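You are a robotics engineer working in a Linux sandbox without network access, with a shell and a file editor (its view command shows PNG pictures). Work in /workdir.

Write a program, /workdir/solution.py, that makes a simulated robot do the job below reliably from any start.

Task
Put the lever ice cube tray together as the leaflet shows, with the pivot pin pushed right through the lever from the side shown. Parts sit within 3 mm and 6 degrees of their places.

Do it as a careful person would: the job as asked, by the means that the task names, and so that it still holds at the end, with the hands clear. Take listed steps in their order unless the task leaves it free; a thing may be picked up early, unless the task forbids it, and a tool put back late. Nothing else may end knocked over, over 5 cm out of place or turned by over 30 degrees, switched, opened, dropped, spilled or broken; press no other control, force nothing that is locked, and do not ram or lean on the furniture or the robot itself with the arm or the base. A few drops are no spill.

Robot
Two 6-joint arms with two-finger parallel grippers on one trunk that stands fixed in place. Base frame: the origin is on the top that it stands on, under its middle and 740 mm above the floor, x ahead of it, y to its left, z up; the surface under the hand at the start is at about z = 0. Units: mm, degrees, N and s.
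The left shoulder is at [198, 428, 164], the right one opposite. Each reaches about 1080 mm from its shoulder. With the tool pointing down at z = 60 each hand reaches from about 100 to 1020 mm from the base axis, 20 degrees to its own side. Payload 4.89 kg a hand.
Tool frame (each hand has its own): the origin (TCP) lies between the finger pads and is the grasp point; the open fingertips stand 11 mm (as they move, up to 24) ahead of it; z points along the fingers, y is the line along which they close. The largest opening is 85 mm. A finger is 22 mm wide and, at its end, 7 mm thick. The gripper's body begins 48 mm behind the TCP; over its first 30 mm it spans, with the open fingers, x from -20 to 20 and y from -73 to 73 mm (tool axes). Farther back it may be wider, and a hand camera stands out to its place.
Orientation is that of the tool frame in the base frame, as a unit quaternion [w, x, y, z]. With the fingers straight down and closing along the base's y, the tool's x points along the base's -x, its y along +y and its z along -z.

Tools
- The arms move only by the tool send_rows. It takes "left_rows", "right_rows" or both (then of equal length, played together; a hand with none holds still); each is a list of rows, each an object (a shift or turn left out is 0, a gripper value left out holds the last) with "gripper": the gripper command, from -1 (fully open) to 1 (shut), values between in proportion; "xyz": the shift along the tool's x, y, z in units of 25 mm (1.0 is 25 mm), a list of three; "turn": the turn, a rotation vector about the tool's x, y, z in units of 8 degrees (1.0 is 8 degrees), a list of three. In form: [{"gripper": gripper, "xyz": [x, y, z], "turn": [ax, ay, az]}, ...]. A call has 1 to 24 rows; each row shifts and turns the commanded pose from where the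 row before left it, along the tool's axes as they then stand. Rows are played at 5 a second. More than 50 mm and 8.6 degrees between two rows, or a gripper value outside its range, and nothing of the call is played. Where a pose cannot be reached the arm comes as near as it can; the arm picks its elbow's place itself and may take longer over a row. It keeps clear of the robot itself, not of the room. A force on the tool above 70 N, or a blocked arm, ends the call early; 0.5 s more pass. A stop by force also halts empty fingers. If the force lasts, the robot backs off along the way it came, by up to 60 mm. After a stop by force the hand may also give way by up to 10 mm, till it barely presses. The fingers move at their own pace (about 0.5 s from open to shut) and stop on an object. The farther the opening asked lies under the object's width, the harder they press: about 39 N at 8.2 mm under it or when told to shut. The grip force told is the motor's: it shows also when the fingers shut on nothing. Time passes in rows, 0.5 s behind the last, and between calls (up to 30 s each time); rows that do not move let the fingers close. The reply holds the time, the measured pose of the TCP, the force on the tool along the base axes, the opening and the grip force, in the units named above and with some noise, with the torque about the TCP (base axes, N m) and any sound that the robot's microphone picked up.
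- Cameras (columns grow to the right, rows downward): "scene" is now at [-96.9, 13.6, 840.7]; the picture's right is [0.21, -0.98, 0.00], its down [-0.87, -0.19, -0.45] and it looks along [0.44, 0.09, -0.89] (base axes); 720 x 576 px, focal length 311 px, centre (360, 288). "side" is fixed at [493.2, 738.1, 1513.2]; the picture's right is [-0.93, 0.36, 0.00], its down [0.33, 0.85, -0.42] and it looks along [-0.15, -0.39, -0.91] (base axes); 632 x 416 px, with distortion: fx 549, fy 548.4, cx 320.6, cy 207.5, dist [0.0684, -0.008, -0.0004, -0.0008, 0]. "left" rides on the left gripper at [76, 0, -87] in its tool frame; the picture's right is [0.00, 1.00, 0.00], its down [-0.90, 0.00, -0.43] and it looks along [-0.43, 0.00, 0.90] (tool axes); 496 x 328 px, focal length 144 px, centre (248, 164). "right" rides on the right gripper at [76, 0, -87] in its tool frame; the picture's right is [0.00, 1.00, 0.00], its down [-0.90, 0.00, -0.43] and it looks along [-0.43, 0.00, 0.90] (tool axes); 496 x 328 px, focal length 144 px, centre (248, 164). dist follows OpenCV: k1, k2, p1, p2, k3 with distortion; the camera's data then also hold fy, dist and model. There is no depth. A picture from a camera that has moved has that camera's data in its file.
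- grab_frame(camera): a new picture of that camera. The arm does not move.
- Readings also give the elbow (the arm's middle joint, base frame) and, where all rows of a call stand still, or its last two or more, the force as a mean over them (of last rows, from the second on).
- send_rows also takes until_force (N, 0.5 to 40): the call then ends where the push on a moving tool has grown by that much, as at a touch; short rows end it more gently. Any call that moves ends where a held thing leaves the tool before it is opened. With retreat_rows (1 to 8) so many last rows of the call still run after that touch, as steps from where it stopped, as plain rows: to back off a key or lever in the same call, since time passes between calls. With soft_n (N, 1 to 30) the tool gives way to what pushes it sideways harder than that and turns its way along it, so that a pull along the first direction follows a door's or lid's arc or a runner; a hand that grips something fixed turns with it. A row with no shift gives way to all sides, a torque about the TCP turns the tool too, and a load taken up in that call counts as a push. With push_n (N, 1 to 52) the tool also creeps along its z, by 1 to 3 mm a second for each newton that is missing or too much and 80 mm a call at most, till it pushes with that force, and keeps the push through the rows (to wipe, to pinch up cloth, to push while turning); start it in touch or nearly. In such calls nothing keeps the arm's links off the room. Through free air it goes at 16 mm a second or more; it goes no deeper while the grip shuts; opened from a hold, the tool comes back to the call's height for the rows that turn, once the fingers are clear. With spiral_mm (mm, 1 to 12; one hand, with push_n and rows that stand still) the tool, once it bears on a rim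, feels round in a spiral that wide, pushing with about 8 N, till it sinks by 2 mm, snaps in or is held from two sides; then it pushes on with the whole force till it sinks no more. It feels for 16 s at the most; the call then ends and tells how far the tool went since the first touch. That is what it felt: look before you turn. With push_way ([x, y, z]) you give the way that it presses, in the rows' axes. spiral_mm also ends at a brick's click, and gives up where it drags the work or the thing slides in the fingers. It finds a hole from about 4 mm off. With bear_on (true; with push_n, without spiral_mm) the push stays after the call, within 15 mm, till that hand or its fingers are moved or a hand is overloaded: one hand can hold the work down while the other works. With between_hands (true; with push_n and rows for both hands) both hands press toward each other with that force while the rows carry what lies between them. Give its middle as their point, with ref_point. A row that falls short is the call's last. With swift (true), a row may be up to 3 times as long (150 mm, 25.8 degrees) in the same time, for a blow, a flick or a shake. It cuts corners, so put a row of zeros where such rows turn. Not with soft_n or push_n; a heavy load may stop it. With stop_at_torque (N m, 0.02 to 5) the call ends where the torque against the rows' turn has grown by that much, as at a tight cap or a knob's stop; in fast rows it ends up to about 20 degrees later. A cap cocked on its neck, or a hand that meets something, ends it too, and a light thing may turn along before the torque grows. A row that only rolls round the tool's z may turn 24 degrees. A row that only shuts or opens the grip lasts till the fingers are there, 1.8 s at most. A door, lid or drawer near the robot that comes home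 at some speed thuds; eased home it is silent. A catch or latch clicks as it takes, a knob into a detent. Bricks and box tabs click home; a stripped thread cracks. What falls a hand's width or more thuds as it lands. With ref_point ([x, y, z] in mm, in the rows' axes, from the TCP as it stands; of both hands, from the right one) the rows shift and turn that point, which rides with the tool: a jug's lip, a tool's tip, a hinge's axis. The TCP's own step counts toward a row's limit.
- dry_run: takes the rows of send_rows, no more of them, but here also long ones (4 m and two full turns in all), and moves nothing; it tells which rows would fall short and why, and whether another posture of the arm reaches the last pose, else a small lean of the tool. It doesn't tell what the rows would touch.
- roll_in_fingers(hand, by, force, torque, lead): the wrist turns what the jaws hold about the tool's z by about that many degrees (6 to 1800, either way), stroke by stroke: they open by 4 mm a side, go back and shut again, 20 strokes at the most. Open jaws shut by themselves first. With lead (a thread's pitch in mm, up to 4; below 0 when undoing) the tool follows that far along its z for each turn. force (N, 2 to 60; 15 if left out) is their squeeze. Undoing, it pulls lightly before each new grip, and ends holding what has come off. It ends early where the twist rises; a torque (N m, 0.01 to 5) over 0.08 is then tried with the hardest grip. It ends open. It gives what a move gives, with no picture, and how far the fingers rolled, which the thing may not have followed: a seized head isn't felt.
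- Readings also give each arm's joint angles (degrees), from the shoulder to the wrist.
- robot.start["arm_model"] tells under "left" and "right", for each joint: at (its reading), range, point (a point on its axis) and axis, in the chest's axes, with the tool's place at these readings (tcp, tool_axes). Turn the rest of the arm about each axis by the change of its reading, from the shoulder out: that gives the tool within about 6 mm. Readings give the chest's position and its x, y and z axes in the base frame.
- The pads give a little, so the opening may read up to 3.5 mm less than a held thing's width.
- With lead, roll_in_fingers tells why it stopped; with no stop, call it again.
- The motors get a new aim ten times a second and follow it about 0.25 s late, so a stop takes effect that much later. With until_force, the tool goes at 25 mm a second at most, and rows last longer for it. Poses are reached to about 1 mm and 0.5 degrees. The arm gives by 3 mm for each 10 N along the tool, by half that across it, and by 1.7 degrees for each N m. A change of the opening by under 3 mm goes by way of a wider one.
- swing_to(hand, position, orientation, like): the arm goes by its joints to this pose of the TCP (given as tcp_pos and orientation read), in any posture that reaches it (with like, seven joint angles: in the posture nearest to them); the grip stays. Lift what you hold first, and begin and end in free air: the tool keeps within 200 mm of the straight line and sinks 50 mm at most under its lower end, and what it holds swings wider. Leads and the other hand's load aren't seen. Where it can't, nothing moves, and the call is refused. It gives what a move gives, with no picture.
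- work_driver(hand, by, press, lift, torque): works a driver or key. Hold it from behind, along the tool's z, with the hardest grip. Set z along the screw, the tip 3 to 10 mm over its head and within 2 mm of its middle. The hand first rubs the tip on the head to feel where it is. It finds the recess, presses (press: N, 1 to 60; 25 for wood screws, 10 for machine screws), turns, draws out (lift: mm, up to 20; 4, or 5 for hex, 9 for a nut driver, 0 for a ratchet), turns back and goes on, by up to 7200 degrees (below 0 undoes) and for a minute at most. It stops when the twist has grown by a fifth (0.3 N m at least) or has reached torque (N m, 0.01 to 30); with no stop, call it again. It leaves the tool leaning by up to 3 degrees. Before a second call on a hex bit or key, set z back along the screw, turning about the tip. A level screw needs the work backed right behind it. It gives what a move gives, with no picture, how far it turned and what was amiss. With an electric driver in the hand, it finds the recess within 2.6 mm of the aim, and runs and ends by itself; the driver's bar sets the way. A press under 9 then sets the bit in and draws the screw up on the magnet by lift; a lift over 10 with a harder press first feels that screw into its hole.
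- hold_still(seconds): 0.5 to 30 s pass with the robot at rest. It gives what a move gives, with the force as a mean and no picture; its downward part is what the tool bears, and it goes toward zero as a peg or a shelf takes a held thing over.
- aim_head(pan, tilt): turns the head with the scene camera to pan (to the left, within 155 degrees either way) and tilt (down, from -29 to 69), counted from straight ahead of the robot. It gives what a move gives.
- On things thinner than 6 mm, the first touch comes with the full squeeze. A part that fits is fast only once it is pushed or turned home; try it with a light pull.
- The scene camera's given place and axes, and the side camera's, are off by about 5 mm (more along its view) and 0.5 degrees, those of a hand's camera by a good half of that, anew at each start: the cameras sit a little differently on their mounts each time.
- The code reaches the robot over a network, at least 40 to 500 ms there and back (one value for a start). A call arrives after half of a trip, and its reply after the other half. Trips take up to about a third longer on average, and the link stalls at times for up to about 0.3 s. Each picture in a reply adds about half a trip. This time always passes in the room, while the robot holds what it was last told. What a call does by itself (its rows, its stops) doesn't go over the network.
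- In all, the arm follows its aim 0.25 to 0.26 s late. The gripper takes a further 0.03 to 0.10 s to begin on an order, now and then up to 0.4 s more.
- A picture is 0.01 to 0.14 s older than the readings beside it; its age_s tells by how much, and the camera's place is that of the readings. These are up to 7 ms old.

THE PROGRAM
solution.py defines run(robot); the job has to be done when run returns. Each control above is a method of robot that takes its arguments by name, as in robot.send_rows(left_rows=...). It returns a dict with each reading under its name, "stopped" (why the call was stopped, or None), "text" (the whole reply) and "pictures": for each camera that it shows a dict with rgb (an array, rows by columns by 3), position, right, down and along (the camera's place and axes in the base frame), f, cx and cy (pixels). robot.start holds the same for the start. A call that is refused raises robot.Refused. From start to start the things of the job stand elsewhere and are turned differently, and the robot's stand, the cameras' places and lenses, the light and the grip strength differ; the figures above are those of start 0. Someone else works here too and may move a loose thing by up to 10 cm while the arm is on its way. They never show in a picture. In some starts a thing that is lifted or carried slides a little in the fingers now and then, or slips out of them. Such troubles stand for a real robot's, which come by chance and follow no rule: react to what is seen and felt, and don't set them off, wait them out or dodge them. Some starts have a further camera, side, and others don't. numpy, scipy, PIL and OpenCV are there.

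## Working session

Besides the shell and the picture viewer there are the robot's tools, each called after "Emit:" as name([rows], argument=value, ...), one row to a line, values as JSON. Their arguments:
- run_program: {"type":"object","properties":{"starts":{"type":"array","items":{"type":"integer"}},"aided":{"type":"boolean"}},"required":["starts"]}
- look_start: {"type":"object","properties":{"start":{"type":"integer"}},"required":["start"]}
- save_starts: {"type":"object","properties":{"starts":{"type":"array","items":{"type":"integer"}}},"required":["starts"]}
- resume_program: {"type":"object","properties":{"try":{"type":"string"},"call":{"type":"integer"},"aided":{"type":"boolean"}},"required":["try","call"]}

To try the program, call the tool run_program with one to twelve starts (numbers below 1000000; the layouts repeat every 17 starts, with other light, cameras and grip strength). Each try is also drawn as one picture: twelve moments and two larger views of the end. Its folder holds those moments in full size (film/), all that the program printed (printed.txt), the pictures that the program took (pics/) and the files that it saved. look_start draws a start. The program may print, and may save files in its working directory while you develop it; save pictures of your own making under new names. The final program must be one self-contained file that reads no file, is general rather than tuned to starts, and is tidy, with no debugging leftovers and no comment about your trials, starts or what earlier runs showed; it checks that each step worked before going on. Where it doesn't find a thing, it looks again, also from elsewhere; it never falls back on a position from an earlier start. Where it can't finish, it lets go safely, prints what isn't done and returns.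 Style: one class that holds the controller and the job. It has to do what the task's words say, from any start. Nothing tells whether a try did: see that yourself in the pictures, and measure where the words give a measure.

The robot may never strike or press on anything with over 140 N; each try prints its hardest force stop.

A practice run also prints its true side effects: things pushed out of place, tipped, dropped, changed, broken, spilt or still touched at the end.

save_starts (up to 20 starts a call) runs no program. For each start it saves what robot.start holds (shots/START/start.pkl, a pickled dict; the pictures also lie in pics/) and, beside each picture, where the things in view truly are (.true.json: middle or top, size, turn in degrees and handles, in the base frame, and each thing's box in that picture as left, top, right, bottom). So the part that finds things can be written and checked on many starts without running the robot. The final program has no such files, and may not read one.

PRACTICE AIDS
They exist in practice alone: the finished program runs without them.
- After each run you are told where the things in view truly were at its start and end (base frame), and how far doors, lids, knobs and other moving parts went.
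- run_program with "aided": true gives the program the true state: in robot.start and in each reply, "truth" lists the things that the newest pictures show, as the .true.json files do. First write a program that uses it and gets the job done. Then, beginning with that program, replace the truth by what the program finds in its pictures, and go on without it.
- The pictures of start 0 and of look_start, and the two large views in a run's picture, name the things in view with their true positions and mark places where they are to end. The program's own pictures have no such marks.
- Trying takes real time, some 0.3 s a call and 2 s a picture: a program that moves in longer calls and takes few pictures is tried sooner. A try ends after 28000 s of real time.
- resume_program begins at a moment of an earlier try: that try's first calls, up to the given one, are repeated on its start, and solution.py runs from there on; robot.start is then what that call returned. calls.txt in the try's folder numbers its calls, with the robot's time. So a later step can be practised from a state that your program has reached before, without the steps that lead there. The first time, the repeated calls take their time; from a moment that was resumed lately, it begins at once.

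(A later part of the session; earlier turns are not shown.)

```bash
cd /workdir && ls && wc -l src/*.py && cat src/a_head.py
```

```text
__pycache__
ba.py
base.py
build.sh
calls.py
data.py
dbg.py
dbg2.py
dbg3.py
drops.py
e1.py
e2.py
e3.py
e4.py
e5.py
e6.py
kin.py
lay.py
leaf.py
lg.py
mock.py
mont.py
mounts.pkl
ov.py
ov2.py
pics
rect.py
runs
shots
show.py
solution.py
src
src_v1
start0
t1.py
t2.py
t_cal.py
t_cmd.py
t_cmd2.py
t_fit.py
t_pan.py
t_prof.py
t_prof2.py
t_s3.py
t_search.py
t_stand.py
t_table.py
v
vt.py
  180 src/a_head.py
  271 src/b_motion.py
  247 src/c_vision.py
   39 src/collect.py
  572 src/d_job.py
  166 src/proto.py
  100 src/z_debug.py
    4 src/z_final.py
 1579 total
"""Assembles the lever ice cube tray: spine, six dividers, link rail, lever, pivot pin.

Units are mm, degrees and N. Poses are 4 x 4 matrices. A part's frame has x along its
length, y the way the fingers close on it and z up from its foot. The tray's frame is the
pan's, with x toward the spine's post.
"""
from collections import namedtuple
from itertools import islice, product
from types import SimpleNamespace

import cv2
import numpy as np
from scipy.ndimage import maximum_filter1d
from scipy.spatial.transform import Rotation


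def frame(x=0.0, y=0.0, z=0.0, yaw=0.0, pitch=0.0, roll=0.0):
    pose = np.eye(4)
    pose[:3, :3] = Rotation.from_euler("ZYX", [yaw, pitch, roll], degrees=True).as_matrix()
    pose[:3, 3] = x, y, z
    return pose


def inverse(pose):
    return np.linalg.inv(pose)


def apply(pose, points):
    return np.asarray(points, float) @ pose[:3, :3].T + pose[:3, 3]


def up(height, pose):
    return frame(z=height) @ pose


def heading(pose):
    """The turn of a pose about the vertical, told by its y axis."""
    return np.degrees(np.arctan2(-pose[0, 1], pose[1, 1]))


def wrap(angle, period=360.0):
    return (angle + period / 2) % period - period / 2


def gap(a, b):
    """Distance and angle between two poses."""
    step = inverse(a) @ b
    return np.linalg.norm(step[:3, 3]), np.degrees(Rotation.from_matrix(step[:3, :3]).magnitude())


def lattice(box, spacing):
    """Points that fill a box (x0, x1, y0, y1, z0, z1)."""
    axes = [np.linspace(lo, hi, int(np.ceil((hi - lo) / spacing)) + 1)
            for lo, hi in zip(box[::2], box[1::2])]
    return np.stack(np.meshgrid(*axes, indexing="ij"), -1).reshape(-1, 3)


def ramp(value, low, high):
    return np.clip((value - low) / (high - low), 0, 1)


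def nudge(step):
    """The pose of a small shift and rotation vector."""
    pose = frame(*step[:3])
    pose[:3, :3] = Rotation.from_rotvec(step[3:], degrees=True).as_matrix()
    return pose


def mirrored(*strokes):
    """Strokes together with their mirror images across the part's long axis."""
    return [(x0, sign * y0, x1, sign * y1, *rest) for x0, y0, x1, y1, *rest in strokes for sign in (1, -1)]


def box_distance(points, box):
    outside = np.maximum(np.array(box[::2]) - points, points - np.array(box[1::2]))
    return np.linalg.norm(np.maximum(outside, 0), axis=-1) + np.minimum(outside.max(-1), 0)


# The robot.
HANDS = ("left", "right")
SIDE = {"left": 1.0, "right": -1.0}
OTHER = {"left": "right", "right": "left"}
DOWN = frame(pitch=180)
UPPER_ARM, FOREARM, WRIST_OFFSET, WRIST_LINK, TOOL_LENGTH = 425.0, 392.0, 134.0, 100.0, 242.0
CAMERA = frame(76.4, 0, -86.6) @ frame(pitch=-25.42) @ frame(yaw=90)
WORK_AREA = (-150, 850, -750, 750)
OVERVIEWS = (((380, 330, 110), (330, 130, 160)), ((300, 230, 200), (400, 20, 110)), ((400, 480, 150), (260, 40, 90)))
TRUNK = [(-60, 60, -60, 60, 0, 100), (-140, 50, -45, 45, 80, 135), (-250, 10, -35, 35, 100, 900)]

# The parts: their outer boxes and their places in the tray.
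SLOTS = (-85.0, -51.0, -17.0, 17.0, 51.0, 85.0)
STAND_SLOTS = (-105.0, -63.0, -21.0, 21.0, 63.0, 105.0)
FLOOR, PIVOT_X = 4.0, 107.5
LEVER_SEAT = frame(15.5, 0, 47)
EXTENT = {
    "pan": (-125, 125, -52, 52, 0, 38),
    "spine": (-121, 121, -1.3, 1.3, 0, 62),
    "divider": (-47.5, 47.5, -1.3, 1.3, 0, 48),
    "rail": (-96, 96, -15, 15, 0, 11),
    "lever": (-103, 103, -15, 15, 0, 19),
    "pin": (-16, 24, -7.5, 7.5, 0, 15),
    "spine stand": (-80, 80, -20, 20, 0, 16),
    "divider stand": (-125, 125, -35, 35, 0, 17),
    "rail rest": (-73, 73, -25, 25, 0, 15),
    "leaflet": (-295, 0, -210, 210, -120, 0),
    "fallen spine": (-121, 121, -16, 16, -1.3, 1.3),
    "fallen divider": (-47.5, 47.5, -16, 16, -1.3, 1.3),
}
ABOVE_RIM = {"spine": (99, 118, -2, 2, 0, 66), "divider": (-87, 87, -9, 9, 0, 52), "rail": (-96, 96, -15, 15, 0, 47),
             "lever": (-88, 119, -11, 11, 0, 66), "pin": (100, 115, -24, 18, 0, 66)}
STOCK = (-108, 108, -50, 50, 0, 54)
OUTLINE = frame(z=16, roll=90)
RESTING = {"rail": frame(z=12), "leaflet": frame(pitch=65), "fallen spine": frame(z=10), "fallen divider": frame(z=14)}
STANDS = {"spine": "spine stand", "divider": "divider stand"}
STAND_FLOOR = 5.3

# How a part is handled: its width between the fingers, the places along it and the height
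# of the fingertips where it is held, how far it is lifted straight up, how far above its
# seat it begins to engage, and how far above it the hand may stop when the part is in.
# A fallen plate is held by the edges of its tab or post, with the hand aslant.
Handling = namedtuple("Handling", "width places tips lift entry proud")
HANDLING = {
    "spine": Handling(2.6, (7,), 4.0, 40, 36, 5),
    "divider": Handling(2.6, (0,), 27.0, 66, 34, 9),
    "rail": Handling(30, (0, 34, -34), -7.0, 35, 17, 5),
    "lever": Handling(22, (-4, 26, -34, -56, 70), 1.5, 40, 19, 4),
    "pin": Handling(15, (-16,), 1.0, 50, 20, 0),
}
BESIDE_POST = Handling(2.6, (-21, 21), 20.0, 66, 34, 9)
FALLEN = {"spine": Handling(18, (108,), 43.0, 70, 36, 6), "divider": Handling(18, (0,), 40.0, 70, 34, 6)}
NUDGES = ((0, 0), (-1.5, 0), (1.5, 0), (0, 1.2), (0, -1.2), (-3.5, 0), (3.5, 0), (-6, 0), (6, 0))
LEVER_NUDGES = ((-2, 0), (-4.5, 0), (-2, 1.2), (-2, -1.2), (-4.5, 1.2), (-4.5, -1.2), (-7, 0))
PIN_NUDGES = ((0, 0), (0, 1.8), (1.5, 0), (-1.5, 0), (0, -1.5), (0, 3.5))
TOUCHES = {"spine": [(108, 0, 62), (-100, 0, 32)], "divider": [(0, 0, 48)],
           "rail": [(0, 0, 6)], "lever": [(-15, 0, 17)]}

# How things look. A patch is a colour, a rectangle (x0, x1, y0, y1, z) and the width of
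# the border beyond which the table shows. A stroke (x0, y0, x1, y1, z, width) is an edge,
# or a thin line if it has a width.
TABLE_TINT = (-0.23, 0.14)
PATCHES = {
    "pan": ("grey", (-120, 120, -47, 47, 38), 12),
    "spine stand": ("wood", (-77, 77, -17, 17, 9), 9),
    "divider stand": ("wood", (-121, 121, -32, 32, 17), 10),
    "rail": ("yellow", (-93, 93, -12, 12, 9), 8),
    "lever": ("red", (-100, 100, -7, 7, 15), 9),
    "pin": ("dark", (-13, -3, -4.5, 4.5, 9), 8),
    "leaflet": ("white", (-287, -10, -200, 200, 0), 22),
    "fallen spine": ("grey", (-116, 116, -12, 12, 0), 10),
    "fallen divider": ("grey", (-44, 44, -12, 12, 0), 10),
}
STROKES = {
    "pan": mirrored((-120, 50.45, 120, 50.45, 37.7, -2)) + [(x, -47, x, 47, 37.7, -2) for x in (-123.6, 123.6)],
    "spine": [(x0, 0, x1, 0, z, 2.6) for x0, x1, z in ((-119, -90, 32), (-80, 80, 32), (100, 116.5, 62))]
    + [(x, -.4, x, .4, z, 0) for x, z in ((-119.6, 32), (99, 62), (117.1, 62))]
    + [(x + side, -.4, x + side, .4, 32, 0) for x in SLOTS for side in (-3.3, 3.3)],
    "divider": [(-47, 0, -11, 0, 32, 2.6), (11, 0, 47, 0, 32, 2.6), (-6, 0, 6, 0, 48, 2.6)]
    + [(x, -.4, x, .4, 32, 0) for x in (-47.7, 47.7)],
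    "rail": mirrored((-95, 15, 95, 15, 11, 0), (96, 11, 96, 14, 11, 0), (-96, 11, -96, 14, 11, 0))
    + [(x, -8, x, 8, 6, 4.5) for x in SLOTS],
    "lever": mirrored((-101, 10.7, 80, 10.7, 16, 0), (83, 7.3, 102, 7.3, 19, 0), (103.3, 3.5, 103.3, 6, 19, 0))
    + [(-102.7, -8, -102.7, 8, 17, 0), (83, 0, 102, 0, 19, 4.4), (81.8, -1, 81.8, 1, 17, 0)],
    "pin": mirrored((-14, 7.5, -2, 7.5, 10, 0), (0, 4, 0, 6, 12, 0))
    + [(-16, -4, -16, 4, 14, 0), (3, 0, 20, 0, 7.5, 5), (24, -.4, 24, .4, 7.5, 0)],
    "fallen spine": [(*ends, 0, 0) for ends in (
        (-115, -16, 0, -16), (0, -16, 115, -16), (-117, 16, 0, 16), (0, 16, 97, 16), (-119.6, -10, -119.6, 15),
        (119.6, -10, 119.6, 15), (99, 18, 99, 42), (117.1, 18, 117.1, 42), (102, 46, 114, 46))],
    "fallen divider": [(side * x0, y0, side * x1, y1, 0, 0) for side in (1, -1) for x0, y0, x1, y1 in (
        (5, -16, 43, -16), (11, 16, 46, 16), (47.3, -11, 47.5, 15), (9, 18, 9, 28), (0, 32, 6, 32))],
}
FOUND = {"pan": 0.6, "spine stand": 0.55, "divider stand": 0.48, "rail": 0.42, "lever": 0.42, "pin": 0.45,
         "leaflet": 0.48, "fallen spine": 0.45, "fallen divider": 0.42}
FITTED = {"pan": 0.5, "spine": 0.62, "divider": 0.68, "rail": 0.5, "lever": 0.38, "pin": 0.42,
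          "fallen spine": 0.5, "fallen divider": 0.55}
VOIDS = {
    "pan": mirrored((127, 50.45, 139, 50.45, 37.7, -2), (-139, 50.45, -127, 50.45, 37.7, -2)),
    "spine": [(-134, 0, -121, 0, 32, 2.6), (118.5, 0, 130, 0, 62, 2.6)],
    "divider": [(-61, 0, -49, 0, 32, 2.6), (49, 0, 61, 0, 32, 2.6)],
    "lever": mirrored((-116, 10.7, -104, 10.7, 16, 0), (84, 10.7, 100, 10.7, 16, 0), (105, 7.3, 116, 7.3, 19, 0)),
}
```

```bash
cd /workdir && cat src/b_motion.py
```

```text
class TrayJob:
    def __init__(self, robot):
        self.robot = robot
        self.state = dict(robot.start)
        chest = np.array(self.state["chest position"], float)
        self.base = {h: chest + self.state["arm_model"][h]["point"][0] for h in HANDS}
        self.mount = {h: CAMERA for h in HANDS}
        self.load = {h: None for h in HANDS}
        self.calibrated = set()
        self.known = {}
        self.perch = {"spine": frame(z=STAND_FLOOR)}
        self.contents = {"pan": set(), "divider stand": {STOCK}}
        self.tray_height = EXTENT["pan"][5]
        self.leads = {name: self.places(name) for name in HANDLING}

    # ------------------------------------------------------------------ readings and moves

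    def call(self, control, **arguments):
        reply = getattr(self.robot, control)(**arguments)
        self.state.update(reply)
        return reply

    def tool(self, hand):
        w, x, y, z = self.state[hand + "_orientation"]
        pose = frame(*self.state[hand + "_tcp_pos"])
        pose[:3, :3] = Rotation.from_quat([x, y, z, w]).as_matrix()
        return pose

    def width(self, hand):
        return self.state[hand + "_width"]

    @staticmethod
    def tip_reach(width):
        """How far the fingertips stand ahead of the TCP at an opening."""
        return np.sqrt(57.15 ** 2 - (width / 2 - 6.2) ** 2) - 33.0

    @staticmethod
    def rows_between(start, poses):
        rows = []
        for pose in poses:
            step = inverse(start) @ pose
            turn = Rotation.from_matrix(step[:3, :3]).as_rotvec(degrees=True)
            rows.append({"xyz": (step[:3, 3] / 25).tolist(), "turn": (turn / 8).tolist()})
            start = pose
        return rows

    @staticmethod
    def line(start, end, stride):
        """Evenly spaced poses on the straight way to end."""
        distance, angle = gap(start, end)
        count = int(max(1, np.ceil(distance / stride), np.ceil(angle / 7)))
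        turn = Rotation.from_matrix(start[:3, :3].T @ end[:3, :3]).as_rotvec()
        poses = []
        for share in np.arange(1, count + 1) / count:
            pose = start + (end - start) * share
            pose[:3, :3] = start[:3, :3] @ Rotation.from_rotvec(turn * share).as_matrix()
            poses.append(pose)
        return poses

    def follow(self, hand, poses, opening=None, **guard):
        """Plays a path; gives the reason if it was stopped on the way."""
        rows = self.rows_between(self.tool(hand), poses)
        if opening is not None:
            rows[0]["gripper"] = 1 - opening / 42.5
        if not guard:
            rows.append({})
        for first in range(0, len(rows), 24):
            reply = self.call("send_rows", **{hand + "_rows": rows[first:first + 24]}, **guard)
            if reply["stopped"]:
                return reply["stopped"]
        return None

    def shift(self, hand, target, stride=15.0, opening=None, **guard):
        return self.follow(hand, self.line(self.tool(hand), target, stride), opening, **guard)

    def settle(self, hand, target):
        """Works off in small steps what the arm has left of a quick move through free air."""
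        for attempt in range(3):
            distance, angle = gap(self.tool(hand), target)
            if attempt and distance < 1.1 and angle < 0.6 or self.shift(hand, target, distance / 2.5):
                break

    def rise(self, hand, height, opening=None):
        return self.shift(hand, up(height, self.tool(hand)), 10 if self.load[hand] else 15, opening)

    def set_opening(self, hand, opening):
        self.call("send_rows", **{hand + "_rows": [{"gripper": 1 - opening / 42.5}]})

    # ------------------------------------------------------------------ reach and clearance

    def posture(self, hand, pose):
        """The arm's joints and links for a tool pose, or None where it is out of reach."""
        mirror = np.array([1.0, -SIDE[hand], 1.0])
        along, across = pose[:3, 2] * mirror, -pose[:3, 0] * mirror
        wrist = (pose[:3, 3] - self.base[hand]) * mirror - TOOL_LENGTH * along
        radius = np.hypot(*wrist[:2])
        if radius < WRIST_OFFSET + 15:
            return None
        swing = np.arctan2(wrist[1], wrist[0]) - np.arcsin(WRIST_OFFSET / radius)
        ahead = np.array([np.cos(swing), np.sin(swing), 0])
        aside = np.array([-ahead[1], ahead[0], 0])
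        link = np.cross(along, aside)
        link /= np.linalg.norm(link)
        knuckle = wrist - WRIST_LINK * link
        span = np.hypot(knuckle @ ahead, knuckle[2])
        roll = np.degrees(np.arctan2(np.cross(link, across) @ along, link @ across))
        if not 120 < span < 810 or abs(along @ aside) > 0.95:
            return None
        lift = np.arctan2(knuckle @ ahead, knuckle[2]) - np.arccos(
            (span ** 2 + UPPER_ARM ** 2 - FOREARM ** 2) / (2 * span * UPPER_ARM))
        elbow = UPPER_ARM * (np.sin(lift) * ahead + [0, 0, np.cos(lift)])
        links = np.array([[0, 0, -120], [0, 0, 0], 150 * aside, elbow + 138 * aside,
                          knuckle - WRIST_OFFSET * aside, knuckle, wrist])
        return SimpleNamespace(roll=roll, links=links * mirror + self.base[hand],
                               room=min(span - 155, 805 - span, 2 * (174 - abs(roll))))

    def hand_boxes(self, width):
        """Boxes round the fingers, their links, the palm and the camera, in the tool frame."""
        tip, inner = self.tip_reach(width), width / 2
        boxes = [(-38, 38, -45, 45, -150, -62), (-20, 20, -25, 25, -62, -47),
                 (55, 95, -17, 17, -115, -72), (-80, 0, -22, 22, -165, -110)]
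        for x, near, far, back, front in ((11, inner, inner + 8, tip - 8, tip),
                                          (11, inner, inner + 14, tip - 38, tip - 8),
                                          (19, inner + 2, inner + 27, tip - 56, tip - 38),
                                          (19, 12, min(73, inner + 39), tip - 72, tip - 56),
                                          (19, 12, max(62, inner + 31), -90, tip - 72)):
            boxes += [(-x, x, near, far, back, front), (-x, x, -far, -near, back, front)]
        return boxes

    def obstacles(self, skip=()):
        """Each known solid as its name, the way into its frame and its box."""
        return [("trunk", np.eye(4), box) for box in TRUNK] + [
            (name, inverse(pose), box) for name, pose in self.known.items() if name not in skip
            for box in (EXTENT[name], *self.contents.get(name, ()))]

    @staticmethod
    def link_distance(points, links):
        """How near some points come to an arm's base, shoulder and upper arm."""
        room = np.inf
        for start, end, radius in zip(links, links[1:], (72, 64, 58)):
            share = np.clip((points - start) @ (end - start) / np.sum((end - start) ** 2), 0, 1)
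            room = min(room, np.linalg.norm(points - start - share[:, None] * (end - start), axis=1).min() - radius)
        return room

    def clearance(self, hand, poses, width, load=None, skip=(), beside=()):
        """Yields the room that hand, wrist and load have at each pose; below zero if blocked.

        The things in skip don't count, and those in beside don't count for the fingers.
        """
        body = np.vstack([lattice(box, 20) for box in self.hand_boxes(width)])
        points = body
        if load:
            points = np.vstack([body, apply(inverse(load.grip), lattice(EXTENT[load.name], 15))])
            skip = (*skip, load.name)
        bulk = (points[:, 2] < -46) | (np.arange(len(points)) >= len(body))
        solids = self.obstacles(skip)
        neighbour = self.posture(OTHER[hand], self.parking(OTHER[hand])[0]).links
        for pose in poses:
            arm = self.posture(hand, pose)
            if arm is None:
                yield -np.inf
                continue
            at, wrist = apply(pose, points), arm.links[4:]
            room = min(arm.room, at[bulk, 2].min(), wrist[:, 2].min() - 60, self.link_distance(wrist, neighbour) - 60,
                       self.link_distance(at, neighbour), self.link_distance(at, arm.links) + 8)
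            for name, to_box, box in solids:
                room = min(room, box_distance(apply(to_box, at[bulk] if name in beside else at), box).min(),
                           box_distance(apply(to_box, wrist), box).min() - 60)
            if load:
                room = min(room, self.link_distance(at[len(body):], arm.links))
            yield room

    def polar(self, hand, pose):
        """A tool pose as bearing and distance from the arm's base, height, twist and two leans."""
        offset = pose[:2, 3] - self.base[hand][:2]
        bearing, radius = np.degrees(np.arctan2(offset[1], offset[0])), np.hypot(*offset)
        yaw, bank, lean = Rotation.from_matrix((pose @ DOWN)[:3, :3]).as_euler("ZXY", degrees=True)
        slant = np.degrees(np.arcsin(min(1, WRIST_OFFSET / radius)))
        arm = self.posture(hand, pose)
        rolled = SIDE[hand] * ((arm.roll if arm else 0) + slant)
        return np.array([bearing, radius, pose[2, 3], rolled + wrap(yaw - bearing - rolled), bank, lean])

    def arc(self, hand, first, last, stride):
        """Evenly spaced poses on the way between two polar poses."""
        change = last - first
        length = np.linalg.norm([np.radians(change[0]) * max(first[1], last[1]), change[1], change[2]])
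        turn = np.hypot(abs(change[0] + change[3]) + abs(change[4]), change[5])
        count = int(max(1, np.ceil(length / stride), np.ceil(turn / 7.5)))
        bearing, radius, z, twist, bank, lean = np.linspace(first, last, count + 1)[1:].T
        poses = np.tile(np.eye(4), (count, 1, 1))
        poses[:, :3, :3] = Rotation.from_euler("ZXY", np.c_[bearing + twist, bank, lean], degrees=True).as_matrix()
        poses[:, :3, 3] = np.c_[radius * np.cos(np.radians(bearing)), radius * np.sin(np.radians(bearing)), z]
        poses[:, :2, 3] += self.base[hand][:2]
        return list(poses @ DOWN)

    def clear_routes(self, hand, start, end, width, load):
        """Yields ways by up to two via poses that keep clear of all that is known, the shortest first."""
        at_start, at_end = self.clearance(hand, [start, end], width, load)
        if at_end < 3:
            return
        first, last = self.polar(hand, start), self.polar(hand, end)
        top = max(first[2], last[2])
        nodes = [first, last]
        for swing, radius, z, turn in product((0, 0.35, 0.65, 1), (None, 310, 420), (None, top, top + 45, 350), (0, 0.5, 1)):
            via = first + (last - first) * [swing, swing, swing, turn, turn, turn]
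            via[1:3] = radius or via[1], z or via[2]
            nodes.append(via)
        nodes = np.array(nodes)
        lengths = np.linalg.norm((nodes[:, None] - nodes) * [7, 1, 1, 1.2, 3, 3], axis=-1)
        lengths += 30 * (lengths > 0)
        order = np.argsort((lengths[0][:, None] + lengths + lengths[1]).ravel(), kind="stable")
        checked = {}

        def free(a, b, margin):
            if a != b and (a, b, margin) not in checked:
                poses = self.arc(hand, nodes[a], nodes[b], 16)[::-1]
                poses = poses[::4] + poses[2::4] + poses[1::2]
                places = np.array(poses)[:, :3, 3]
                needed = np.minimum(at_start - 2 + 0.4 * np.linalg.norm(places - start[:3, 3], axis=1),
                                    at_end - 2 + 0.4 * np.linalg.norm(places - end[:3, 3], axis=1))
                rooms = self.clearance(hand, poses, width, load)
                checked[a, b, margin] = all(room >= min(need, margin) for room, need in zip(rooms, needed))
            return a == b or checked[a, b, margin]

        for margin, budget in ((16, 260), (7, 420)):
            used = set()
            for a, b in zip(*np.divmod(order, len(nodes))):
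                if len(checked) > budget:
                    break
                stops = list(dict.fromkeys((0, a, b, 1)))
                if a == 1 or b == 0 or used & set(stops[1:-1] or [0]):
                    continue
                if free(0, a, margin) and free(b, 1, margin) and free(a, b, margin):
                    used |= {n for via in stops[1:-1] or [0] for n in np.flatnonzero(lengths[via] < 110)}
                    yield [pose for ends in zip(stops, stops[1:])
                           for pose in self.arc(hand, *nodes[list(ends)], 28.0 if load else 40.0)]

    def in_reach(self, hand, *legs):
        """Asks the robot whether the arm can follow some paths without meeting its own body."""
        spare, total = 24 - len(legs), sum(len(leg) for leg in legs)
        poses = []
        for leg in legs:
            count = min(len(leg), 1 + spare * len(leg) // total)
            poses += [leg[len(leg) * (index + 1) // count - 1] for index in range(count)]
        try:
            reply = self.robot.dry_run(**{hand + "_rows": self.rows_between(self.tool(hand), poses)})
        except self.robot.Refused:
            return False
        return "fall short" not in reply["text"]

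    def go(self, hand, target, opening=None, then=()):
        """Moves through free air; False if there is no clear way there and on along the paths in then."""
        width = max(self.width(hand), opening or 0)
        for path in islice(self.clear_routes(hand, self.tool(hand), target, width, self.load[hand]), 4):
            if self.in_reach(hand, path, *then):
                if self.follow(hand, path, opening):
                    self.rise(hand, 20)
                    return False
                return gap(self.tool(hand), target)[0] < 8
        return False

    @staticmethod
    def parking(hand):
        return [frame(260, SIDE[hand] * 790, 320, SIDE[hand] * yaw) @ DOWN for yaw in (60, 150, -30)]

    def park(self, hand):
        """Takes a hand out to its own side, clear of the work and of the other arm."""
        for spot in 2 * self.parking(hand):
            if np.linalg.norm((self.tool(hand) - spot)[:3, 3]) < 20 or self.go(hand, spot):
                return
        raise RuntimeError(f"the {hand} hand finds no clear way aside")
```

```bash
cd /workdir && cat src/c_vision.py
```

```text
    # ------------------------------------------------------------------ pictures

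    def look(self, hand):
        picture = self.call("grab_frame", camera=hand)["pictures"][hand]
        return self.make_view(hand, picture, self.tool(hand), self.width(hand))

    def make_view(self, hand, picture, tool, width):
        """A picture with its colours told relative to the table, and the fingers masked out."""
        axes = np.array([picture["right"], picture["down"], picture["along"]]).T
        tool = tool.copy()
        tool[:3, :3] = Rotation.from_matrix(axes @ CAMERA[:3, :3].T).as_matrix()
        view = SimpleNamespace(hand=hand, tool=tool, focal=picture["f"],
                               centre=np.array([picture["cx"], picture["cy"]]) - 0.5)
        rgb = np.ascontiguousarray(picture["rgb"][..., :3])
        free = np.ones(rgb.shape[:2], np.uint8)
        for box in self.hand_boxes(width)[4:] + [(-20, 20, -45, 45, -90, -47)]:
            corners = self.project(view, apply(tool, lattice(box[:4] + (max(box[4], -85), box[5]), 999)))
            cv2.fillConvexPoly(free, cv2.convexHull(np.clip(corners, -3000, 3000).astype(np.int32)), 0)
        free[int(0.86 * len(free)):] = 0
        view.free = cv2.erode(free, np.ones((7, 7), np.uint8), borderValue=0).astype(np.float32)

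        smooth = cv2.GaussianBlur(rgb.astype(np.float32), (0, 0), 0.6) + 3
        table = self.table_colour(view, smooth)
        view.image = (smooth / table).astype(np.float32)
        red, green, blue = np.moveaxis(np.log(view.image), -1, 0)
        warm, cool = red - green + TABLE_TINT[0], blue - green + TABLE_TINT[1]
        hue, strength = np.degrees(np.arctan2(-cool, warm)), np.hypot(warm, cool)
        light = (red + green + blue) / 3
        bare = ramp((warm * TABLE_TINT[0] + cool * TABLE_TINT[1]) / np.dot(TABLE_TINT, TABLE_TINT), 0.35, 0.75)
        bare *= smooth.max(-1) < 252
        lit = ramp(light, -1.1, -0.8)
        grey = (1 - bare) * ramp(strength, 0.26, 0.16) * lit
        brightness = rgb.mean(-1).astype(np.uint8)
        shade = np.log((cv2.medianBlur(brightness, 51) + 3.0) / smooth.mean(-1))
        colours = {
            "table": bare * lit,
            "grey": grey,
            "white": grey * ramp(light, 0, 0.25),
            "red": ramp(strength, 0.15, 0.3) * ramp(hue, -25, -5) * ramp(hue, 46, 36),
            "wood": ramp(strength, 0.06, 0.18) * ramp(hue, 33, 44) * ramp(hue, 76, 66) * lit,
            "yellow": ramp(strength, 0.08, 0.22) * ramp(hue, 62, 72) * ramp(hue, 135, 115),
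            "dark": np.maximum(ramp(shade, 0.15, 0.5), 0.6 * grey) * (1 - 0.7 * bare) * ramp(warm, 0.5, 0.3),
            "lit": ramp(light, -1.0, -0.7),
        }
        view.colour = {name: layer.astype(np.float32) for name, layer in colours.items()}
        return view

    def table_colour(self, view, picture):
        """The table is the bluest of the large things in a picture, whatever the camera's cast."""
        usable = (view.free > 0) & (picture[..., 1] > 45)
        colours = picture[usable][::5] if usable.sum() > 500 else picture.reshape(-1, 3)
        blueness = np.log(colours[:, 2] / colours[:, 0])
        level = np.percentile(blueness, 78)
        for _ in range(3):
            alike = np.abs(blueness - level) < 0.09
            level = np.median(blueness[alike])
        return np.median(colours[alike], axis=0)

    def project(self, view, points, mount=None):
        camera = view.tool @ (self.mount[view.hand] if mount is None else mount)
        local = (points - camera[:3, 3]) @ camera[:3, :3]
        return local[..., :2] / np.maximum(local[..., 2:], 1.0) * view.focal + view.centre

    @staticmethod
    def sample(layer, pixels, smooth=cv2.INTER_LINEAR):
        """Reads a picture between its pixels; outside it there is zero."""
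        pixels = np.clip(pixels, -99, 9999).astype(np.float32)
        pieces = [cv2.remap(layer, pixels[first:first + 30000], None, smooth)
                  for first in range(0, len(pixels), 30000)]
        return np.concatenate(pieces)

    def seen(self, views, colours, points, dark_hides=True):
        """The mean colours of points over several views, and how well each point shows."""
        total, weights = np.zeros((len(colours),) + points.shape[:-1]), np.zeros(points.shape[:-1])
        for view in views:
            pixels = self.project(view, points)
            weight = self.sample(view.free * view.colour["lit"] if dark_hides else view.free, pixels)
            weight = weight * (500 / np.linalg.norm(points[:, :1] - apply(view.tool, CAMERA[:3, 3]), axis=-1)) ** 3
            weights += weight
            total += [weight * self.sample(view.colour[colour], pixels) for colour in colours]
        return total / (weights + 1e-6), ramp(weights, 0, 0.45)

    def patch_score(self, name, views, poses):
        """How well a thing's colour fills its patch, with bare table round it; 1 is the best."""
        colour, (x0, x1, y0, y1, z), border = PATCHES[name]
        pitch = np.sqrt((x1 - x0) * (y1 - y0) / 28)
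        inside = lattice((x0, x1, y0, y1, z, z), pitch)
        around = lattice((x0 - border, x1 + border, y0 - border, y1 + border, z, z), pitch * 1.2)
        around = around[box_distance(around, (x0, x1, y0, y1, -99, 99)) > border - 0.1]
        points = np.einsum("nij,mj->nmi", poses[:, :3, :3], np.vstack([inside, around])) + poses[:, None, :3, 3]
        (own, table), shown = self.seen(views, (colour, "table"), points, name != "pin")
        count = len(inside)
        filled = np.mean((own * shown + 0.4 * (1 - shown))[:, :count], axis=1)
        framed = np.mean(((1 - own) * (0.5 + 0.5 * table) * shown + 0.6 * (1 - shown))[:, count:], axis=1)
        return filled * framed

    def search(self, name, views, near=None):
        """Finds a thing by its colour, anywhere or near a pose; gives its pose and a score."""
        rest = RESTING.get(name, np.eye(4))
        colour, (x0, x1, y0, y1, z), _ = PATCHES[name]
        middle = apply(rest, [(x0 + x1) / 2, 0, z])
        centred = frame(-middle[0], -middle[1]) @ rest
        step = np.clip((y1 - y0) / 5, 4, 30)
        spots = lattice(WORK_AREA + (middle[2], middle[2]), step)
        if near is not None:
            spots = spots[np.linalg.norm(spots[:, :2] - near[:2, 3], axis=1) < 160]
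        for other, to_box, box in self.obstacles(("pin", "rail rest")):
            if name == "pin" or name.startswith("fallen") and other in ("pan", "leaflet", "trunk"):
                spots = spots[box_distance(apply(to_box, spots), box) > 4]
        if not len(spots):
            return None, 0.0
        (own,), shown = self.seen(views, (colour,), spots[:, None], name != "pin")
        spots = spots[(own * shown)[:, 0] > 0.4]
        if not len(spots):
            return None, 0.0

        def poses_at(places):
            poses = np.tile(np.eye(4), (len(places), 1, 1))
            poses[:, :3, :3] = Rotation.from_euler("z", places[:, 2:], degrees=True).as_matrix()
            poses[:, :2, 3] = places[:, :2]
            return poses @ centred

        turn = np.clip(1.2 * np.degrees((y1 - y0) / (x1 - x0)), 5, 15)
        yaws = {"pin": [0.0], "leaflet": np.arange(0, 360, 15.0)}.get(name, np.arange(0, 180, turn))
        spots = spots[::1 + len(spots) * len(yaws) // 12000]
        places = np.array([(x, y, yaw) for x, y, _ in spots for yaw in yaws])
        moves = lattice((-1, 1, -1, 1, -1, 1), 1) * [step, step, turn / 2]
        places = places[np.argsort(-self.patch_score(name, views, poses_at(places)))[:12]]
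        for scale in (1.5, 1, 1, 0.5, 0.5, 0.25, 0.12):
            tries = places[:, None] + scale * moves
            scores = self.patch_score(name, views, poses_at(tries.reshape(-1, 3))).reshape(len(places), -1)
            places = tries[np.arange(len(places)), scores.argmax(1)]
        best = scores.max(1).argmax()
        return poses_at(places)[best], scores.max()

    @staticmethod
    def stroke_samples(strokes):
        """Points on strokes, their directions and their widths."""
        points, directions, widths = [], [], []
        for x0, y0, x1, y1, z, width in strokes:
            length = np.hypot(x1 - x0, y1 - y0)
            count = int(np.clip(length / 1.5, 3, 40))
            points += list(np.linspace((x0, y0, z), (x1, y1, z), count))
            directions += [((x1 - x0) / length, (y1 - y0) / length, 0)] * count
            widths += [width] * count
        return np.array(points), np.array(directions), np.array(widths, float)

    def stroke_profiles(self, view, pose, samples, offsets, mount=None):
        """Across each visible stroke point: how much the picture looks like that stroke."""
        points, directions, widths = samples
        pixels = self.project(view, apply(pose, points), mount)
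        tangent = self.project(view, apply(pose, points + directions), mount) - pixels
        normal = tangent[:, ::-1] * [1, -1] / (np.linalg.norm(tangent, axis=1)[:, None] + 1e-9)
        sideways = np.cross(directions, [0, 0, 1]) * widths[:, None] / 2
        half = np.abs(np.sum((self.project(view, apply(pose, points + sideways), mount) - pixels) * normal, 1))
        shown = self.sample(view.free, pixels[:, None])[:, 0] > 0.99

        def slope(shift):
            spots = pixels[:, None] + (offsets + shift[:, None])[..., None] * normal[:, None]
            return (self.sample(view.image, spots + 0.5 * normal[:, None], cv2.INTER_CUBIC)
                    - self.sample(view.image, spots - 0.5 * normal[:, None], cv2.INTER_CUBIC))

        half = np.where(widths != 0, np.hypot(half, 0.9), 0)
        rise, fall = slope(-half), slope(half)
        product = np.mean(rise * fall, axis=-1) * np.where(widths == 0, 1, -1)[:, None]
        strength = np.sqrt(np.maximum(product, 0)) * ((widths >= 0)[:, None] | (rise.sum(-1) > 0))
        peaks = np.zeros_like(strength)
        middle = strength[:, 1:-1]
        peaks[:, 1:-1] = (middle >= strength[:, :-2]) * (middle > strength[:, 2:]) * middle ** 2 / (middle ** 2 + 0.05 ** 2)
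        return shown, normal, peaks

    def stroke_evidence(self, strokes, views, span, place, loose, spacing=0.125):
        """What pictures show across a thing's strokes, and how the strokes move with its coordinates.

        place gives the thing's pose and the camera's mount for a step of the coordinates.
        """
        samples = self.stroke_samples(strokes)
        offsets = np.arange(-span - 1, span + 1.01, spacing)
        pose, mount = place(np.zeros(12))
        probes = [place(0.1 * np.eye(12)[index]) for index in loose]
        slopes, peaks = [], []
        for view in views:
            shown, normal, found = self.stroke_profiles(view, pose, samples, offsets, mount)
            pixels = self.project(view, apply(pose, samples[0]), mount)
            changes = [self.project(view, apply(moved, samples[0]), turned) - pixels for moved, turned in probes]
            slopes.append(np.sum(np.array(changes) * normal, -1).T[shown] / 0.1)
            peaks.append(found[shown])
        return offsets, np.vstack(slopes), np.vstack(peaks)

    def align(self, name, guesses, views, shift=7.0, turn=4.0, aside=7.0):
        """Tries all shifts and turns round some guesses at a thing's pose, then fits the best."""
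        length = EXTENT[name][1]
        grid = lattice((-aside, aside, -turn * length / 57.3, turn * length / 57.3, 0, 0), 0.9)[:, :2]
        grid[:, 1] *= 57.3 / length
        span = 1.3 * (aside + turn * length / 57.3)

        def votes(strokes, start):
            if not strokes:
                return 0
            offsets, slopes, peaks = self.stroke_evidence(
                strokes, views, span, lambda step: (start @ nudge(step[:6]), None), (1, 5), 0.25)
            near = np.maximum(maximum_filter1d(peaks, 5, axis=1), 0.6 * maximum_filter1d(peaks, 9, axis=1))
            index = np.clip((slopes @ grid.T - offsets[0]) / 0.25 + 0.5, 0, len(offsets) - 1).astype(int)
            return np.sum(np.take_along_axis(near, index, 1) - 0.3, axis=0)

        best, found = -np.inf, guesses[0]
        for guess in guesses:
            for along in np.linspace(-shift, shift, int(1.7 * shift) + 1):
                start = guess @ frame(along)
                scores = votes(STROKES[name], start) - votes(VOIDS.get(name), start)
                scores -= (along / shift) ** 2 + (grid[:, 0] / aside) ** 2 + (grid[:, 1] / turn) ** 2
                if scores.max() > best:
                    across, yaw = grid[scores.argmax()]
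                    best, found = scores.max(), start @ frame(0, across, 0, yaw)
        return self.fit(name, found, views, reach=2.0)

    def fit(self, name, pose, views, freedom=(4, 4, 0, 0, 0, 3), reach=5.0, calibrate=False):
        """Fits a thing's strokes to pictures; freedom tells how far each coordinate may be off.

        Gives the pose and the share of the strokes that were found.
        """
        spread = np.array(tuple(freedom) + ((2, 2, 4, 0.4, 0.4, 0.4) if calibrate else (0,) * 6), float)
        loose = np.flatnonzero(spread)
        values, prior = np.zeros(12), np.diag(1 / spread[loose] ** 2)

        def place(step):
            trial = values + step
            return pose @ nudge(trial[:6]), CAMERA @ nudge(trial[6:]) if calibrate else None

        for span in (reach, max(reach / 2, 2.0), 2.0):
            offsets, slopes, peaks = self.stroke_evidence(STROKES[name], views, span, place, loose)
            if len(slopes) < 10:
                return pose, 0.0
            step = np.zeros(len(loose))
            for sigma in np.geomspace(0.5 * span, max(0.5, span / 6), 8):
                match = peaks * np.exp(-0.5 * ((offsets - (slopes @ step)[:, None]) / sigma) ** 2)
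                support = match.sum(1)
                aim = match @ offsets / (support + 1e-9)
                weight = 2 * support / (support + 0.4)
                system = slopes.T @ (weight[:, None] * slopes) + prior
                step = np.linalg.solve(system, slopes.T @ (weight * aim) - prior @ values[loose])
            values[loose] += step
        found, mount = place(0)
        if calibrate:
            self.mount[views[0].hand] = mount
        return found, float(np.minimum(support, 1).mean())
```

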